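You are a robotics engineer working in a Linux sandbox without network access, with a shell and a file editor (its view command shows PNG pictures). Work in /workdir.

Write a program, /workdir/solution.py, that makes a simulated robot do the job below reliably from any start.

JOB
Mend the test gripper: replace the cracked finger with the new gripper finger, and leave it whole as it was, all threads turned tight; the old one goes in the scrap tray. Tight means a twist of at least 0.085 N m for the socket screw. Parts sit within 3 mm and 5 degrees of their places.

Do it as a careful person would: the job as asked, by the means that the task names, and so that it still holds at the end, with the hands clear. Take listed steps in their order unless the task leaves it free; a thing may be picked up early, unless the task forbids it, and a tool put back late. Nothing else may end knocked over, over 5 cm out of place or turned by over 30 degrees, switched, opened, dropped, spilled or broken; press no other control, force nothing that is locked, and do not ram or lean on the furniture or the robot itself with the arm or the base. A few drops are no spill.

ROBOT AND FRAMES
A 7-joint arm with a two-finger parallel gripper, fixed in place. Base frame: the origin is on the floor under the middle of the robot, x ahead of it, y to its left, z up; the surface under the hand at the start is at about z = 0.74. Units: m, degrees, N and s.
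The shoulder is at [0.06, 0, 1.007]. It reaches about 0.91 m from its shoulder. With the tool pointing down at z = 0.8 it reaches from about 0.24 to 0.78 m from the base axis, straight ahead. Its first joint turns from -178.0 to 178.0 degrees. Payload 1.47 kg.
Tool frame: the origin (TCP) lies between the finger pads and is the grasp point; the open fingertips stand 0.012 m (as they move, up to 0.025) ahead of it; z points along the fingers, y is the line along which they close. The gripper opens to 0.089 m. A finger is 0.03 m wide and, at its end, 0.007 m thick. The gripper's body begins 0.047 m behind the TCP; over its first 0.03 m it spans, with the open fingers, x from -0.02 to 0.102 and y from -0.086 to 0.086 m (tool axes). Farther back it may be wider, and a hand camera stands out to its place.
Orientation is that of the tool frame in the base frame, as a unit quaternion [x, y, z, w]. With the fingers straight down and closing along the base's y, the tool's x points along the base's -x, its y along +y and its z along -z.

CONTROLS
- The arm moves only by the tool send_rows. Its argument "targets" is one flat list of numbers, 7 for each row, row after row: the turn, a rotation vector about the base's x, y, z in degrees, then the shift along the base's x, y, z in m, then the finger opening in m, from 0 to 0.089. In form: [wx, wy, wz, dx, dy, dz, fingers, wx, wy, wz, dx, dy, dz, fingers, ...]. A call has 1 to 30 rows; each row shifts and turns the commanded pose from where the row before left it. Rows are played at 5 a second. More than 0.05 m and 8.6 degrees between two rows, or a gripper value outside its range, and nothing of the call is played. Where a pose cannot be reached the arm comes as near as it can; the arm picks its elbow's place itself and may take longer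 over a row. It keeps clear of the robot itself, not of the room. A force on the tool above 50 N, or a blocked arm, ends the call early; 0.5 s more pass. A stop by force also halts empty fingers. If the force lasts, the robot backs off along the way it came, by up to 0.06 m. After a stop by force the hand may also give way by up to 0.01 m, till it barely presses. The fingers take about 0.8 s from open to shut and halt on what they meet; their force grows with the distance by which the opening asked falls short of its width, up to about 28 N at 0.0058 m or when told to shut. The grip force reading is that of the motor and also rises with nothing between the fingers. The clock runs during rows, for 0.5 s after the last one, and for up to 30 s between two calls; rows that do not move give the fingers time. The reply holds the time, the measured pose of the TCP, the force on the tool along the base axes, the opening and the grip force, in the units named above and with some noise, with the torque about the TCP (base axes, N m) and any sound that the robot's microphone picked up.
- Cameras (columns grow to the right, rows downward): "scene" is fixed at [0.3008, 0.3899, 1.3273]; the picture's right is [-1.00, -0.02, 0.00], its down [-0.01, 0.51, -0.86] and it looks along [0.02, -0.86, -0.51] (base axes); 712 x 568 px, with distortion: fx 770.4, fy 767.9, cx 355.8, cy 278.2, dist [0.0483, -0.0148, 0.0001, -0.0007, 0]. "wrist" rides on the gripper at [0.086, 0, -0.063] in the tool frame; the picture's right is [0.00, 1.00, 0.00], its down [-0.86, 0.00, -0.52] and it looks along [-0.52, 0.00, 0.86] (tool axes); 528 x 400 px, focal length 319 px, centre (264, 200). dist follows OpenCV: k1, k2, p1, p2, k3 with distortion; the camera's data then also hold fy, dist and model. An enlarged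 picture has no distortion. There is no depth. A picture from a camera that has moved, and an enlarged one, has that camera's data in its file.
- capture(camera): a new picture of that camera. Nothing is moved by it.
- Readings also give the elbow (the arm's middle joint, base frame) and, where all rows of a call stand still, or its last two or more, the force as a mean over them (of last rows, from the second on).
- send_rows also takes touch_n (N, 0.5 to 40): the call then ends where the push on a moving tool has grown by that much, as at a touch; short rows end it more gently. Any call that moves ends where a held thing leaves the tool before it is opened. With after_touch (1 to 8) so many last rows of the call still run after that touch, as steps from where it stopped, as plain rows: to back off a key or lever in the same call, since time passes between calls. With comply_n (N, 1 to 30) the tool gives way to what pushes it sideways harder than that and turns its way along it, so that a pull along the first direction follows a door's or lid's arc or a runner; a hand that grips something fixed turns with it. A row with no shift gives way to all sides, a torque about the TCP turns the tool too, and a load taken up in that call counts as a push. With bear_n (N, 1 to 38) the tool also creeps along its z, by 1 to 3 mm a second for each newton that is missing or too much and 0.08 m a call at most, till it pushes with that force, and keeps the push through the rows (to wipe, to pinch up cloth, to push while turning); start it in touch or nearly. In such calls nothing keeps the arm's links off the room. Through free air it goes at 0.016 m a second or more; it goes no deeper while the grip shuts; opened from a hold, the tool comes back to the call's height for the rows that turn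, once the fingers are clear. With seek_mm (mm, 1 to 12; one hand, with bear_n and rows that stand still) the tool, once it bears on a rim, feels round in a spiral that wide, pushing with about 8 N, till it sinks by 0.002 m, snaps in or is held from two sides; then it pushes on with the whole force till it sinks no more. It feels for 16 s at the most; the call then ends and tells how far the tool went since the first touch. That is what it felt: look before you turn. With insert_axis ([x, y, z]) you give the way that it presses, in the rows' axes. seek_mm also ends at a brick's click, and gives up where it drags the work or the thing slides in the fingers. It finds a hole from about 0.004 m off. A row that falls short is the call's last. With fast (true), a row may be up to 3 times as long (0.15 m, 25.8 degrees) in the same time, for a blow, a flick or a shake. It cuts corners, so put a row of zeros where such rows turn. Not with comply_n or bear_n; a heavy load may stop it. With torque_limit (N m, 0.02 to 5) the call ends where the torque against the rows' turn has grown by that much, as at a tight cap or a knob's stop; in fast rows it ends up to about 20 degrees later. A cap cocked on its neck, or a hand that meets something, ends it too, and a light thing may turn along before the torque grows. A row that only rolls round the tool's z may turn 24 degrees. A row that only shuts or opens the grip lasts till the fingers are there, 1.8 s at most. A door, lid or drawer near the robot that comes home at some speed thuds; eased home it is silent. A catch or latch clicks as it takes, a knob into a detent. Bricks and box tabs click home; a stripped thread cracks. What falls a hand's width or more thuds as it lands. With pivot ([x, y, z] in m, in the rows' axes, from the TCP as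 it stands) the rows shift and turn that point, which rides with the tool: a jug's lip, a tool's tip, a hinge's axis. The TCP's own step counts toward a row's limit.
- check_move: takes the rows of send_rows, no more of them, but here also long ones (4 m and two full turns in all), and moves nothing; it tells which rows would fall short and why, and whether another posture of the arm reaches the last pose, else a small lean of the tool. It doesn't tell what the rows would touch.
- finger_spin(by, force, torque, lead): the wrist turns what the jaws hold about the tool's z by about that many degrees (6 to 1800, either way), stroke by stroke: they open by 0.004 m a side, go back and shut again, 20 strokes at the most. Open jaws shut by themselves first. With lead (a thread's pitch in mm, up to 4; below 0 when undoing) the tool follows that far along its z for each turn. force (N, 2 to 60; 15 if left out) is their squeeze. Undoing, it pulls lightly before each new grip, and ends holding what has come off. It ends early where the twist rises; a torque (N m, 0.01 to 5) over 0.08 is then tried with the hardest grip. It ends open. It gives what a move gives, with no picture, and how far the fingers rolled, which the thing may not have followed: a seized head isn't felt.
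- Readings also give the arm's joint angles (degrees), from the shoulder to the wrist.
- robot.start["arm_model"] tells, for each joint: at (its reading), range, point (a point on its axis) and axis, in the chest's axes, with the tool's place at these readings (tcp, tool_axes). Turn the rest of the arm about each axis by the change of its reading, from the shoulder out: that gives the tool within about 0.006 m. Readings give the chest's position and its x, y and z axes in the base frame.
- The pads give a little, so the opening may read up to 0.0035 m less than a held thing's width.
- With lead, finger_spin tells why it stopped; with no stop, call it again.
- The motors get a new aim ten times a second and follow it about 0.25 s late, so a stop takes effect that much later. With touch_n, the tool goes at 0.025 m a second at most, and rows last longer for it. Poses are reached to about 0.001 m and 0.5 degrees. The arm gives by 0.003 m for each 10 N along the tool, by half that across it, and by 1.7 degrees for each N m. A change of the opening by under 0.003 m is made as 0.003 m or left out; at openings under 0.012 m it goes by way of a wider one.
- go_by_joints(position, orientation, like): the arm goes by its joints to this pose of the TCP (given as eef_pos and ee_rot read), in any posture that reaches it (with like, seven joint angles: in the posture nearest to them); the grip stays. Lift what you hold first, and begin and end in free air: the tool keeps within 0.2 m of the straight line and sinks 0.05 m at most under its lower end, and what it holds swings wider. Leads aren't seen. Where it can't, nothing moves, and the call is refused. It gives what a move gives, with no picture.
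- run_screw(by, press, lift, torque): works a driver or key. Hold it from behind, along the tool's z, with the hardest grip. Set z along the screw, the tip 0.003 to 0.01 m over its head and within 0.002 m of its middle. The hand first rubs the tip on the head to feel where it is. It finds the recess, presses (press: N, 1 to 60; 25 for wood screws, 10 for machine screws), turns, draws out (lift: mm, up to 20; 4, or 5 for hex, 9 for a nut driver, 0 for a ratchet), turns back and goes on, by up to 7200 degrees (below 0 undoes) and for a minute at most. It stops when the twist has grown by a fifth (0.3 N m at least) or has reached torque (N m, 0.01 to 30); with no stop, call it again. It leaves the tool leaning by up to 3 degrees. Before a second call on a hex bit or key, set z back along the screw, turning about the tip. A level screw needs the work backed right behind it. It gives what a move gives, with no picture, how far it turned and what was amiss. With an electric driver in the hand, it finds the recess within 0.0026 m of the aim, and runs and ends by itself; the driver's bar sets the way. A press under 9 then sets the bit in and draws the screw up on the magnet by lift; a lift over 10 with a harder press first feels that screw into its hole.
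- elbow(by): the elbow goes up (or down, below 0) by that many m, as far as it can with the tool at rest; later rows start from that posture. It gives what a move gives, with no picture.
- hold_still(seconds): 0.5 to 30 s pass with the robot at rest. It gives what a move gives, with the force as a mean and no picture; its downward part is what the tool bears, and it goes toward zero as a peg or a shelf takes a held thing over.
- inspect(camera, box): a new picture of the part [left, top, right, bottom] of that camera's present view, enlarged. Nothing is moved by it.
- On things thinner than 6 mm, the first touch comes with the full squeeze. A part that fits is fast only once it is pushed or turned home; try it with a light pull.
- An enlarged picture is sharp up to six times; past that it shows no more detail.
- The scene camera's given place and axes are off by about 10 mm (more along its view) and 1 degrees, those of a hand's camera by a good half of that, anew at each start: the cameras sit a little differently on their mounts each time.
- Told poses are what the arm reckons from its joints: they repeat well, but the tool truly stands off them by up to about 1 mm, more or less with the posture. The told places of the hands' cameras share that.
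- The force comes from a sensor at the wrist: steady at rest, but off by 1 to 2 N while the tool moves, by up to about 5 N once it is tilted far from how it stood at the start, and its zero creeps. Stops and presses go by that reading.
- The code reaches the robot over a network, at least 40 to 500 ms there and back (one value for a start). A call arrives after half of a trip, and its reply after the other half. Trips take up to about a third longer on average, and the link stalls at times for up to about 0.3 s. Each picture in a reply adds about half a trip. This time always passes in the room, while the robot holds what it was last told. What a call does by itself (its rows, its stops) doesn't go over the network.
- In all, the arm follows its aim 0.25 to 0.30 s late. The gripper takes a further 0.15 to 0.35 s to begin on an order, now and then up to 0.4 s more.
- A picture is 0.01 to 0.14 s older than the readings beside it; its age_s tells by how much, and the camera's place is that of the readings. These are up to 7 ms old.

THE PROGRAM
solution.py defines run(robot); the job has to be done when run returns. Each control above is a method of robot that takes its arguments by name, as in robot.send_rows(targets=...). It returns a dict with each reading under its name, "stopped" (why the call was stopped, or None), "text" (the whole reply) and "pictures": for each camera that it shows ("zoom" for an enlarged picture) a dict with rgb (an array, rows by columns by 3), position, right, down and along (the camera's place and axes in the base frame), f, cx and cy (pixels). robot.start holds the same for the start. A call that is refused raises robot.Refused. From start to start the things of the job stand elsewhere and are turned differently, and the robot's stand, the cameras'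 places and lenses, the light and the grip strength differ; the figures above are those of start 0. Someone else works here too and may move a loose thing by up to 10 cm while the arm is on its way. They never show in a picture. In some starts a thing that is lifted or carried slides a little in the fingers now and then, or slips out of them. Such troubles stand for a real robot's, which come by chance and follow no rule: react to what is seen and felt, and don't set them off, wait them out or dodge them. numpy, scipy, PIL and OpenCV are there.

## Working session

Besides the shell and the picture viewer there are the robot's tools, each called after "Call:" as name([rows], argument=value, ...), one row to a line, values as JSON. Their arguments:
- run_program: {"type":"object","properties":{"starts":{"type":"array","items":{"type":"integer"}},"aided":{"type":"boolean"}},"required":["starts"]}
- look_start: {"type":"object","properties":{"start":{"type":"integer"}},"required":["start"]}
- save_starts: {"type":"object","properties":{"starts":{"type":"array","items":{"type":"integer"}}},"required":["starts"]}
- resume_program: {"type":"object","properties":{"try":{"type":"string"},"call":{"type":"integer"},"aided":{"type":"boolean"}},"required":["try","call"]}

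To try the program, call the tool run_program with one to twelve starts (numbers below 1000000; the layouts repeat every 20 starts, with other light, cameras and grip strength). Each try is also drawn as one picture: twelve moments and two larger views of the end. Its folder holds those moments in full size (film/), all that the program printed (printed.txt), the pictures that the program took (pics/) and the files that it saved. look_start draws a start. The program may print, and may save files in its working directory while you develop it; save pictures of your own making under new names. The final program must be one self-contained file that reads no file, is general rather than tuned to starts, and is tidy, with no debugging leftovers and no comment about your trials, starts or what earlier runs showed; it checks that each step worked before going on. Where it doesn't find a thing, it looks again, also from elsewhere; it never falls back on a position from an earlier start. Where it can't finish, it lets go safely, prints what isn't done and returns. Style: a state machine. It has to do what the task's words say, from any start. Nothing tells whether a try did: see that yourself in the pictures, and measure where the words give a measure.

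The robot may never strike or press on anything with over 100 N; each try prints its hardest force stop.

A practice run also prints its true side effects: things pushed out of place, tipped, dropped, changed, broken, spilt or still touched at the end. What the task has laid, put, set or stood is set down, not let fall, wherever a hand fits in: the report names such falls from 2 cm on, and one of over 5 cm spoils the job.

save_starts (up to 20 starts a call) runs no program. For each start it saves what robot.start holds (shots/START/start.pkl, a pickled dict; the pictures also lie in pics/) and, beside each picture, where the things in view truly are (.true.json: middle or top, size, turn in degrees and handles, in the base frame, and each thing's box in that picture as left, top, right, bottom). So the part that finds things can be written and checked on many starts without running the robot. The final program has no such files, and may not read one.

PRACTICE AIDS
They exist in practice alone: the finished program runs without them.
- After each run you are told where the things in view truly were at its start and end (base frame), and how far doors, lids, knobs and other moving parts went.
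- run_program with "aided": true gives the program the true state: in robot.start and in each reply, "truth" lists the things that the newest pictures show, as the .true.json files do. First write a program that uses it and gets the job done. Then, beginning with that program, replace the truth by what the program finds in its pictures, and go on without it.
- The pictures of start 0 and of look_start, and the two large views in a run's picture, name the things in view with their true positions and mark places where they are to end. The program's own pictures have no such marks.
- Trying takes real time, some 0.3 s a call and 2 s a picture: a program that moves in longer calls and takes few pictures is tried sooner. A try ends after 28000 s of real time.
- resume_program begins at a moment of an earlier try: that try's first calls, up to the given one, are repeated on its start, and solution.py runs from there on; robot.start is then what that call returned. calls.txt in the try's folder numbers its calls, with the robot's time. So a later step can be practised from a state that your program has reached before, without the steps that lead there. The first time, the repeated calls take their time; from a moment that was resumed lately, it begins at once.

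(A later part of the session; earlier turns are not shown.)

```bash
            width, goal = SHAFT_WIDTH, self.stow_pose
            grips = partial(rod_grips, spots=(0.05, 0.035, 0.02, 0.008), inset=0.005, pitches=(0, 20, 45, -20))
            useful = partial(rod_grips, spots=[0.054], inset=0.005, pitches=(45, 55, 35))
        else:
            width, goal = HEAD_WIDTH, partial(self.mouth_for, thing)
            grips = partial(rod_grips, spots=[SCREW_LENGTH - HEAD / 2], inset=0.004, pitches=(0, 20, 45, -20))
            useful = partial(grips, pitches=(0, 60, 55))
        fits = self.fitting(width + PLAY, but=thing)

        def useful_grip(pose):
            return first(useful(pose), lambda grip: fits(grip, grip.shifted(0.04 * UP)) and goal(grip.inverse() * pose))

        if useful_grip(pose):
            self.take(thing, useful_grip(pose), width)
            self.lift(0.015, "unknown")
        else:
            self.lay_anew(thing, grips(pose), width, useful_grip)
        return self.plan

    def rolls(self, thing):
        return FINGER_ROLLS if thing.fall is FINGER_FALL else ROD_ROLLS

    def lay_anew(self, thing, grips, width, good):
        """Moves a thing to a free spot where it lies `good`."""
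        fits = self.fitting(width + PLAY, but=thing)
        for grip in grips:
            poses = fits(grip, grip.shifted(0.04 * UP)) and self.free_spot(thing, grip.inverse() * thing.pose, self.rolls(thing), good)
            if poses:
                self.take(thing, grip, width)
                self.lift(0.015, "unknown")
                return self.lay(*poses)
        raise Trouble(f"the hand cannot get at {thing.name}")

    def set_aside(self):
        """Lays the held thing on a free spot."""
        self.lay(*sure(self.free_spot(self.held, self.hold, self.rolls(self.held), lambda rest: True)))

    # ---- the end

    def finish(self):
        for x, rise in self.measure_screws().items():
            if rise > 0.0012:
                self.screws[x].place = "started"
                raise Trouble(f"{self.screws[x].name} is not down on its seat")

    def clear_hand(self):
        """Sets down whatever the hand still holds, and raises it."""
        try:
            if self.held:
                self.set_aside()
            self.arm.shift(0.03 * UP)
            if self.frame:
                self.travel(Pose(self.frame(-0.08, 0, 0.28), tool_down(self.frame.yaw)))
        except (Trouble, self.robot.Refused) as trouble:
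            print(f"clear_hand: {trouble}")
            if self.held and not isinstance(trouble, Dropped):
                self.arm.shift(-0.2 * UP, step=0.005, touch=3)
                self.release(self.held_pose())


def run(robot):
    Job(robot).run()
E
python3 - <<'E'
exec(open('/workdir/dev/ed.py').read())
sub(A,'from itertools import product\n','from functools import partial\nfrom itertools import product\n')
sub(H,'class Thing:','''def sure(choice):
    if choice is None:
        raise Trouble("the hand cannot get there")
    return choice


class Thing:''')
E
cat dev/dry.py | head -90
```

```text
# kinematic dry run: vision and touch are stubbed; checks the flow, reach and clearances for all layouts
exec(open('/workdir/dev/off.py').read())
import traceback
def truth(s):
    T={}
    for f in glob.glob(f'/workdir/shots/{s}/pics/*.true.json'):
        for t in json.load(open(f))['things']: T.setdefault(t['name'],[]).append(t)
    return T
KEYS={1:None,4:(0.1476,-0.1394,-89.7),6:(0.05,-0.16,-80),9:(0.1,-0.17,-90),10:(0.05,-0.16,-90),12:(0.05,-0.16,-90),16:(0.084,-0.163,-94),19:(0.1,-0.16,-90)}
class Bot:
    class Refused(Exception): pass
    def __init__(s,n):
        s.start=pickle.load(open(f'/workdir/shots/{n}/start.pkl','rb')); s.P=Pose(s.start['eef_pos'],Rotation.from_quat(s.start['ee_rot']).as_matrix()); s.gap=0.089; s.t=0; s.bad=[]; s.free=True; s.tq=0
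    def reply(s,stop=None):
        q=s.job.arm.posture(s.P) if not s.free else None
        w=q[6] if q is not None else wrap(s.job.arm.bearing(s.P.p)-s.P.yaw)
        return {'eef_pos':s.P.p,'ee_rot':Rotation.from_matrix(s.P.R).as_quat(),'ft_force':[0,0,0],'wrist_torque':[0,0,s.tq],'finger_gap':s.gap,'joint angles':[0]*6+[w],'stopped':stop,'text':''}
    def go_by_joints(s,position,orientation,like): s.P=Pose(position,Rotation.from_quat(orientation).as_matrix()); s.free=False; return s.reply()
    def capture(s,camera): return {'pictures':s.start['pictures']}
    def send_rows(s,targets,pivot=None,**k):
        rows=np.reshape(targets,(-1,7)); assert 1<=len(rows)<=30; s.t+=len(rows)*0.2+1.1; j=s.job; stop=None; s.tq=0
        piv=s.P.p+pivot if pivot else None
        for r in rows:
            roll=np.linalg.norm(np.cross(r[:3],s.P.R[:,2]))<0.1 and not r[3:6].any()
            assert np.linalg.norm(r[:3])<=(24.01 if roll else 8.6) and np.linalg.norm(r[3:6])<=0.05,r
            R=Rotation.from_rotvec(r[:3],degrees=True).as_matrix(); s.P=Pose((s.P.p if piv is None else piv+R@(s.P.p-piv))+r[3:6],R@s.P.R)
            if not s.free and not roll:
                q=j.arm.posture(s.P)
                if q is None or q[5]<5 or abs(q[6])>176: s.bad.append((s.tag,np.round(j.frame.local(s.P.p),3).tolist() if j.frame else 0,None if q is None else np.round(q[4:]).tolist()))
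        s.gap=rows[-1,6] or s.width
        if 'bear_n' in k and pivot: s.P=s.P.shifted(UP*(s.drv.top[2]-SOCKET-j.held_pose().p[2]+j.arm.pose.p[2]-s.P.p[2]))
        if k.get('torque_limit')==0.12 and not pivot and s.drv.turned>1700: stop='asked'; s.tq=0.25
        if 'touch_n' in k and s.tag=='stow_key' and s.P.p[2]<j.arm.pose.p[2]-0.02: s.P=s.P.shifted(0.006*UP)
        return s.reply(stop)
def dry(n,verbose=False):
    T=truth(n); F=true_fixture(T); bot=Bot(n); j=bot.job=Job(bot); j.gripper.pose=j.backdrop.pose=F
    t=T['gripper finger'][0]; P=Pose.flat([*t['centre'][:2],BENCH],t['yaw']+90); NF=Pose(P(0.037,-0.003,0),P.R)
    if 'hex key' in T: k=T['hex key'][0]; B=Pose.flat([*k['centre'][:2],BENCH],k['yaw']); B=Pose(B(-KEY_HOLE,0,0),B.R)
    else: B=F*Pose.flat([*KEYS[n][:2],0],KEYS[n][2])
    G=globals()
    def search(views,marks,around,*a):
        m=marks[0][0]
        if marks is GRIPPER_MARKS: return F,1
        if m=='red' and len(views)==1: return Pose.flat(around,j.key.pose.yaw),1
        return {'blue':NF,'cream':B,'red':F*Pose.flat([-0.021,0.204,0],0)}[m],1
    G['search']=search
    def fit(views,parts,place,count,*a):
        if count==2:
            g=place(np.zeros(2))
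            if j.held: return g,1
            x=min(HOLES,key=lambda x:abs(F.local(g.p)[0]-x)); up=FREE*(j.screws[x].place in('free','started'))
            return along_sight(views[0].pose.p-0.018*UP,g.shifted((up-FREE/2)*UP),g.p[2]),1
        return place(np.zeros(count)),1
    G['fit_shape']=fit; G['fit_best']=lambda v,p,pl,*a:fit(v,p,pl[len(pl)//2] if len(pl)!=27 else pl[10],*a); G['fit_mount']=lambda v,g:(np.zeros(6),g,0)
    class V: pass
    def look(at=None,width=None): v=V(); v.hand=[]; v.pose=j.eye.pose; return v
    j.eye.look=look
    grasp=j.grasp
    def g(thing,width):
        bot.width=width; grasp(thing,width)
    j.grasp=g
    lower=j.lower
    def lo(pose,*a):
        r=lower(pose,*a)
        if bot.tag=='fit_new' or a[0]==0.008: bot.P=bot.P.shifted(-r*UP); j.arm.note(bot.reply()); return 0
        return r
    j.lower=lo; j.see_held_key=j.check_handle=lambda:None
    class D(Driver0):
        def __init__(s,*a): super().__init__(*a); bot.drv=s
    G['Driver']=D; seq=[]
    state=j.find_gripper
    try:
        while state:
            bot.tag=state.__name__; state=state()
            if bot.tag!='plan': seq.append(bot.tag)
            if bot.tag=='take_key': seq.append(f"<{np.degrees(np.arcsin(j.hold.R[0,2])):.0f},{wrap(j.arm.pose.yaw-F.yaw):.0f}>")
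            if bot.tag=='turn_new': seq.append(f"<{np.round(F.local(j.new.pose.p),2)[:2]},{wrap(j.new.pose.yaw-F.yaw):.0f}>")
            if len(seq)>40: break
    except Trouble as e: seq.append(f'!! {bot.tag} {e}')
    except Exception: print(traceback.format_exc()[-600:])
    print(n,f't{bot.t:.0f}',' '.join(x for x in seq if x[0] in '<!' or x in('finish','turn_new','give_up')),j.left_to_do(),len(bot.bad),bot.bad[:3])
Driver0=Driver
for n in map(int,sys.argv[1:]) if sys.argv[1:] else range(20): dry(n)
```

```bash
cd /workdir; ls -la . src dev | head -100; wc -l src/* dev/*.py; cat dev/build.sh; cat dev/ed.py
```

```text
.:
total 124
drwxr-xr-x  9 agent agent  4096 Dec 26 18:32 .
drwxr-xr-x 22 root  root   4096 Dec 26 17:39 ..
drwxr-xr-x  2 agent agent  4096 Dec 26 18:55 __pycache__
drwxr-xr-x  4 agent agent  4096 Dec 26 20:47 dev
drwxr-xr-x  2 agent agent  4096 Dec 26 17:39 pics
drwxr-xr-x 64 agent agent  4096 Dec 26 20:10 runs
drwxr-xr-x 22 agent agent  4096 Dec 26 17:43 shots
-rw-r--r--  1 agent agent 78528 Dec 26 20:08 solution.py
drwxr-xr-x  2 agent agent  4096 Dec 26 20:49 src
drwxr-xr-x  3 agent agent  4096 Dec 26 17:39 start0

dev:
total 14304
drwxr-xr-x 4 agent agent    4096 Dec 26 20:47 .
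drwxr-xr-x 9 agent agent    4096 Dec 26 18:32 ..
-rw-r--r-- 1 agent agent    2999 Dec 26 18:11 base.py
-rwxr-xr-x 1 agent agent     324 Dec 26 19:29 build.sh
-rw-r--r-- 1 agent agent     168 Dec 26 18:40 bx.sh
-rw-r--r-- 1 agent agent    1602 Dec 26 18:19 cals.pkl
-rw-r--r-- 1 agent agent    5170 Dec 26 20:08 dry.py
-rw-r--r-- 1 agent agent     443 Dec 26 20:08 ed.py
-rw-r--r-- 1 agent agent    1653 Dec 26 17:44 ex1.py
-rw-r--r-- 1 agent agent    3928 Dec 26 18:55 ex10.py
-rw-r--r-- 1 agent agent    1274 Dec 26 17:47 ex2.py
-rw-r--r-- 1 agent agent     600 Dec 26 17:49 ex3.py
-rw-r--r-- 1 agent agent    1566 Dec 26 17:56 ex4.py
-rw-r--r-- 1 agent agent    3098 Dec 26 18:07 ex5.py
-rw-r--r-- 1 agent agent    2038 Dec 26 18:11 ex6.py
-rw-r--r-- 1 agent agent    3554 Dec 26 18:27 ex7.py
-rw-r--r-- 1 agent agent    1839 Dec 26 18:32 ex8.py
-rw-r--r-- 1 agent agent    4755 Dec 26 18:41 ex9.py
-rw-r--r-- 1 agent agent    3543 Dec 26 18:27 exlib.py
-rw-r--r-- 1 agent agent    4907 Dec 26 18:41 exs.py
-rw-r--r-- 1 agent agent     970 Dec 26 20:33 fin.py
-rw-r--r-- 1 agent agent    1522 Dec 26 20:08 fv.py
-rw-r--r-- 1 agent agent     247 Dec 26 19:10 head.py
-rw-r--r-- 1 agent agent    1003 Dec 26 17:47 lay.py
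-rw-r--r-- 1 agent agent    1356 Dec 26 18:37 lg.py
-rw-r--r-- 1 agent agent 1078998 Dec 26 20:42 m.png
-rw-r--r-- 1 agent agent 1036576 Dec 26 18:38 m1.png
-rw-r--r-- 1 agent agent     549 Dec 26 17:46 mont.py
-rw-r--r-- 1 agent agent    1359 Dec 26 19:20 off.py
drwxr-xr-x 2 agent agent    4096 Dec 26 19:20 old
-rw-r--r-- 1 agent agent     357 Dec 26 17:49 pk.py
-rw-r--r-- 1 agent agent     500 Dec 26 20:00 qs.py
-rw-r--r-- 1 agent agent 2630202 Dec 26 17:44 sc0.png
-rw-r--r-- 1 agent agent 2592186 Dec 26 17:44 sc1.png
-rw-r--r-- 1 agent agent 2651678 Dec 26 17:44 sc2.png
-rw-r--r-- 1 agent agent  810936 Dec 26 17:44 sc3.png
-rw-r--r-- 1 agent agent    1225 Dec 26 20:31 slides.py
drwxr-xr-x 2 agent agent    4096 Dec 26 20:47 src_015
-rw-r--r-- 1 agent agent     334 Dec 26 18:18 t1.py
-rw-r--r-- 1 agent agent    1621 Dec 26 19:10 t10.py
-rw-r--r-- 1 agent agent    1019 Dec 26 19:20 t11.py
-rw-r--r-- 1 agent agent    1243 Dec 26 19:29 t12.py
-rw-r--r-- 1 agent agent     567 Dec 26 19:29 t13.py
-rw-r--r-- 1 agent agent     678 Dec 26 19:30 t14.py
-rw-r--r-- 1 agent agent     628 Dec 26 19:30 t15.py
-rw-r--r-- 1 agent agent    1097 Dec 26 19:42 t16.py
-rw-r--r-- 1 agent agent     468 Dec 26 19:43 t17.py
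-rw-r--r-- 1 agent agent     600 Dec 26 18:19 t2.py
-rw-r--r-- 1 agent agent     502 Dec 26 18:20 t3.py
-rw-r--r-- 1 agent agent    1637 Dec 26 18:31 t4.py
-rw-r--r-- 1 agent agent    1316 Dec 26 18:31 t5.py
-rw-r--r-- 1 agent agent     903 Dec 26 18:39 t6.py
-rw-r--r-- 1 agent agent    1408 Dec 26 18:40 t7.py
-rw-r--r-- 1 agent agent    1273 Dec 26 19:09 t8.py
-rw-r--r-- 1 agent agent     322 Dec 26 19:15 t9.py
-rw-r--r-- 1 agent agent    5888 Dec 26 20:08 tail.py
-rw-r--r-- 1 agent agent    1105 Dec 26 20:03 tip.py
-rw-r--r-- 1 agent agent    1498 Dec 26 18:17 tr.py
-rw-r--r-- 1 agent agent    4113 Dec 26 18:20 vis.py
-rw-r--r-- 1 agent agent 3593839 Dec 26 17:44 wr.png

src:
total 120
drwxr-xr-x 2 agent agent  4096 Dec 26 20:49 .
drwxr-xr-x 9 agent agent  4096 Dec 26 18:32 ..
-rw-r--r-- 1 agent agent  2068 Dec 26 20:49 a_head.py
-rw-r--r-- 1 agent agent  4343 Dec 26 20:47 b_base.py
-rw-r--r-- 1 agent agent  2427 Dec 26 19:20 c_cal.py
-rw-r--r-- 1 agent agent  6842 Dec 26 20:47 d_fit.py
-rw-r--r-- 1 agent agent  6863 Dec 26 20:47 e_shapes.py
-rw-r--r-- 1 agent agent  4111 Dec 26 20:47 f_find.py
-rw-r--r-- 1 agent agent  9444 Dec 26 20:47 g_arm.py
-rw-r--r-- 1 agent agent 20939 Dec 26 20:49 h_place.py
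-rw-r--r-- 1 agent agent  2409 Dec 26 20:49 h_zgrips.py
-rw-r--r-- 1 agent agent  7583 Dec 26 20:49 i_key.py
-rw-r--r-- 1 agent agent 24307 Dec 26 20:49 j_job.py
    48 src/a_head.py
   128 src/b_base.py
    52 src/c_cal.py
   137 src/d_fit.py
   112 src/e_shapes.py
    69 src/f_find.py
   178 src/g_arm.py
   397 src/h_place.py
    50 src/h_zgrips.py
   158 src/i_key.py
   485 src/j_job.py
    64 dev/base.py
    83 dev/dry.py
     6 dev/ed.py
    25 dev/ex1.py
    65 dev/ex10.py
    22 dev/ex2.py
    11 dev/ex3.py
    27 dev/ex4.py
    45 dev/ex5.py
    35 dev/ex6.py
    51 dev/ex7.py
    25 dev/ex8.py
    49 dev/ex9.py
    60 dev/exlib.py
    72 dev/exs.py
    10 dev/fin.py
    22 dev/fv.py
     7 dev/head.py
    15 dev/lay.py
    17 dev/lg.py
     9 dev/mont.py
    22 dev/off.py
     8 dev/pk.py
     8 dev/qs.py
    20 dev/slides.py
     4 dev/t1.py
    24 dev/t10.py
    16 dev/t11.py
    16 dev/t12.py
     9 dev/t13.py
    10 dev/t14.py
     9 dev/t15.py
    14 dev/t16.py
     8 dev/t17.py
    10 dev/t2.py
     8 dev/t3.py
    25 dev/t4.py
    18 dev/t5.py
    16 dev/t6.py
    21 dev/t7.py
    17 dev/t8.py
     5 dev/t9.py
    93 dev/tail.py
    13 dev/tip.py
    23 dev/tr.py
    65 dev/vis.py
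  3016 total
#!/bin/bash
# build.sh [final]
cd /workdir
python3 - "$1" <<'P'
import glob,sys
s='\n\n'.join(open(f).read().strip('\n')+'\n' for f in sorted(glob.glob('src/*.py')))
if sys.argv[1]!='final': s+=open('dev/tail.py').read()
open('solution.py','w').write(s); compile(s,'solution.py','exec'); print(len(s.split('\n')),'lines')
P
def sub(p,a,b,n=1):
    s=open(p).read(); assert s.count(a)>=1,(p,a); s=s.replace(a,b) if n==0 else s.replace(a,b,n); open(p,'w').write(s)
def between(p,a,b,new):
    s=open(p).read(); i=s.index(a); j=s.index(b,i) if b else len(s); open(p,'w').write(s[:i]+new+s[j:])
def append(p,new): open(p,'a').write(new)
A,B,D,E,F,G,H,I,J=('/workdir/src/'+x+'.py' for x in('a_head','b_base','d_fit','e_shapes','f_find','g_arm','h_place','i_key','j_job'))
```

```bash
cd /workdir; cat src/a_head.py src/b_base.py src/c_cal.py
```

```text
"""Mends the test gripper: its cracked finger is swapped for the new one.

Both screws are undone with the hex key and moved over into the new finger, the cracked finger goes into the scrap
tray, the new one is laid in its channel, and the screws are turned tight. Lengths are in m, angles in degrees.
"""
from collections import Counter, namedtuple
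from functools import partial
from itertools import product

import cv2
import numpy as np
from scipy.optimize import least_squares
from scipy.spatial import ConvexHull
from scipy.spatial.transform import Rotation

BENCH = 0.74            # height of the bench top
BENCH_EDGE = -0.21      # how far the bench surely reaches in front of the test gripper's screws
CHANNEL = 0.028         # floor of the finger's channel, over the bench
TANG = 0.010            # thickness of a finger where the screws go through it
HOLES = (-0.013, 0.013)  # where they do, along the finger
FINGER_WIDTH = 0.020
SCREW_LENGTH, HEAD, HEAD_WIDTH = 0.021, 0.006, 0.010
SOCKET = 0.0037         # how deep the key goes into a screw
PITCH = 0.001
THREAD = 1800           # a screw's turn from seated to free
KEY_LENGTH = 0.093      # from the tip to the middle of the handle
HANDLE_LENGTH, HANDLE_WIDTH, SHAFT_WIDTH = 0.056, 0.016, 0.005
KEY_REST = 0.006        # the tip's height when the key stands in its block
BLOCK_TOP, KEY_HOLE = 0.032, 0.026
TIGHT = 0.2             # N m, well above the twist that is asked for
OPEN, SHUT = 0.089, 0.0
FINGERTIP = 0.025       # ahead of the TCP, with the hand nearly shut
PAD = 0.015             # half the width of a pad
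PLAY = 0.015            # how much wider than a thing the hand opens for it
HOVER = 0.011           # a held thing stays this far over things until it is lowered by feel
BACK_OFF = 0.003
WRIST_LIMIT = 170
SEAT = BENCH + CHANNEL + TANG + HEAD    # top of a seated screw
FREE = THREAD / 360 * PITCH             # how much higher a free one stands


class Trouble(Exception):
    """A step did not go as planned."""


class Dropped(Trouble):
    """The thing in the hand is gone."""


# ---------------------------------------------------------------- geometry

UP = np.array([0.0, 0.0, 1.0])


def unit(v):
    return np.asarray(v, float) / np.linalg.norm(v)


def turn(axis, degrees):
    """Rotation matrix about an axis."""
    return Rotation.from_rotvec(unit(axis) * degrees, degrees=True).as_matrix()


def turn_between(start, end):
    """Rotation vector, in degrees, from one orientation to another."""
    return Rotation.from_matrix(end @ start.T).as_rotvec(degrees=True)


def heading(v):
    return float(np.degrees(np.arctan2(v[1], v[0])))


def wrap(degrees, period=360.0):
    return (degrees + period / 2) % period - period / 2


def tool_down(yaw, pitch=0.0):
    """Fingers down, tool x heading along yaw; a pitch above 0 swings the fingers towards that heading."""
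    return turn(UP, yaw) @ np.diag([1.0, -1.0, -1.0]) @ turn([0, 1, 0], pitch)


class Pose:
    """A place p and an orientation R; called with points of its own frame, it gives them in the outer one."""

    def __init__(self, p, R):
        self.p, self.R = np.array(p, float), np.array(R, float)

    @classmethod
    def flat(cls, p, yaw):
        return cls(p, turn(UP, yaw))

    def __call__(self, *points):
        return np.asarray(points if len(points) == 3 else points[0], float) @ self.R.T + self.p

    def __mul__(self, inner):
        return Pose(self(inner.p), self.R @ inner.R)

    def inverse(self):
        return Pose(-self.p @ self.R, self.R.T)

    def local(self, points):
        return (np.asarray(points, float) - self.p) @ self.R

    def shifted(self, by):
        return Pose(self.p + by, self.R)

    def nudged(self, six):
        """Turned (radians) and shifted in its own axes."""
        return self * Pose(six[3:6], Rotation.from_rotvec(six[:3]).as_matrix())

    @property
    def yaw(self):
        return heading(self.R[:, 0])


def holding(point, ahead, yaw, pitch=0.0):
    """The tool's pose that brings a point of the tool frame to a point of the room."""
    R = tool_down(yaw, pitch)
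    return Pose(point - R @ ahead, R)


class View:
    """A picture with its camera."""

    def __init__(self, picture, mount_error=np.zeros(6)):
        self.rgb = np.ascontiguousarray(picture["rgb"]).astype(np.float32)
        self.f = float(picture["f"])
        self.centre = np.array([picture["cx"], picture["cy"]], float)
        axes = np.column_stack([picture["right"], picture["down"], picture["along"]])
        self.told = Pose(picture["position"], Rotation.from_matrix(axes).as_matrix())
        self.pose = self.told.nudged(mount_error)
        self.screens = []       # solids that hide what is behind them
        self.earlier = None     # an earlier view from the same place

    def project(self, points):
        q = self.pose.local(points)
        return q[..., :2] / np.maximum(q[..., 2:], 1e-3) * self.f + self.centre

    def ray(self, pixels):
        q = (np.asarray(pixels, float) - self.centre) / self.f
        return np.concatenate([q, np.ones(q.shape[:-1] + (1,))], -1) @ self.pose.R.T

    def on_level(self, pixels, z):
        ray = self.ray(pixels)
        return self.pose.p + ray * (z - self.pose.p[2]) / ray[..., 2:]

    def shows(self, points):
        """Which points lie in the picture, and not behind a screen."""
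        pixels = self.project(points)
        inside = np.all((pixels > 3) & (pixels < np.array(self.rgb.shape[1::-1]) - 4), axis=-1)
        for part in self.screens:
            inside &= ~part.hides(points, self.pose.p)
        return inside

    def sample(self, points, image=None):
        return sample(self.rgb if image is None else image, self.project(points))


def sample(image, pixels):
    """Values of an image at a two-dimensional array of pixels."""
    pixels = pixels.astype(np.float32)
    return cv2.remap(image, pixels[..., 0], pixels[..., 1], cv2.INTER_LINEAR, borderMode=cv2.BORDER_CONSTANT)


def level_grid(frame, half, step):
    """Points on a frame's xy plane, laid out as a picture: columns along its x, rows along its y."""
    x, y = (np.arange(-round(h / step), round(h / step) + 1) * step for h in half)
    return frame(np.stack(np.broadcast_arrays(x[None, :], y[:, None], 0.0), -1))


def grey(rgb):
    return rgb @ np.float32([0.3, 0.5, 0.2])


def blur(image, sigma):
    return cv2.GaussianBlur(image, (0, 0), sigma)

# ---------------------------------------------------------------- the hand camera's mount

PATCH_STEP = 0.0003


def lettering_patch(view, frame, half):
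    grid = level_grid(frame, half, PATCH_STEP)
    return blur(grey(view.sample(grid)), 1.5), grid


def fit_mount(views, guess):
    """Finds the hand camera's mounting error from several views of the lettering on the gripper's body.

    Gives the error, the lettering's frame and the worst misfit in m.
    """
    error, frame = np.zeros(6), guess
    marks = np.array([[x, y, 0.0] for x in (-0.003, 0.003) for y in (-0.025, 0.025)])
    for _ in range(3):
        for view in views:
            view.pose = view.told.nudged(error)
        patch, grid = lettering_patch(views[0], frame, (0.022, 0.046))
        ink = cv2.boxFilter(np.clip(patch - blur(patch, 8), 0, None), -1, (26, 190))[110:-110, 40:-40]
        frame = Pose(grid[110:-110, 40:-40].reshape(-1, 3)[ink.argmax()], frame.R)
        template, _ = lettering_patch(views[0], frame, (0.008, 0.034))
        in_template = marks[:, :2] / PATCH_STEP + (np.array(template.shape[::-1]) - 1) / 2
        seen = []
        for view in views:
            patch, grid = lettering_patch(view, frame, (0.024, 0.050))
            corner = cv2.minMaxLoc(cv2.matchTemplate(patch, template, cv2.TM_CCOEFF_NORMED))[3]
            warp = np.float32([[1, 0, corner[0]], [0, 1, corner[1]]])
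            try:
                likeness, warp = cv2.findTransformECC(template, patch, warp, cv2.MOTION_AFFINE, (3, 60, 1e-6), None, 1)
            except cv2.error:
                continue
            if likeness > 0.8:
                found = (in_template @ warp[:, :2].T + warp[:, 2]) * PATCH_STEP
                seen.append((view, view.project(grid[0, 0] + found @ frame.R[:, :2].T)))

        def misfit(x):
            spots = []
            for view, pixels in seen:
                view.pose = view.told.nudged(x[:6])
                spots.append(view.on_level(pixels, x[6])[:, :2])
            spread = np.array(spots) - np.mean(spots, 0)
            return np.r_[spread.ravel(), 0.3 * (x[6] - guess.p[2]), 0.003 * x[:6]] * 1000

        solved = least_squares(misfit, np.r_[error, frame.p[2]], x_scale=1e-3)
        error = solved.x[:6]
        frame = Pose([*frame.p[:2], solved.x[6]], frame.R)
    worst = np.abs(misfit(solved.x)[:-7]).max() / 1000 if len(seen) >= len(views) - 1 else 1.0
    return error, frame, worst
```

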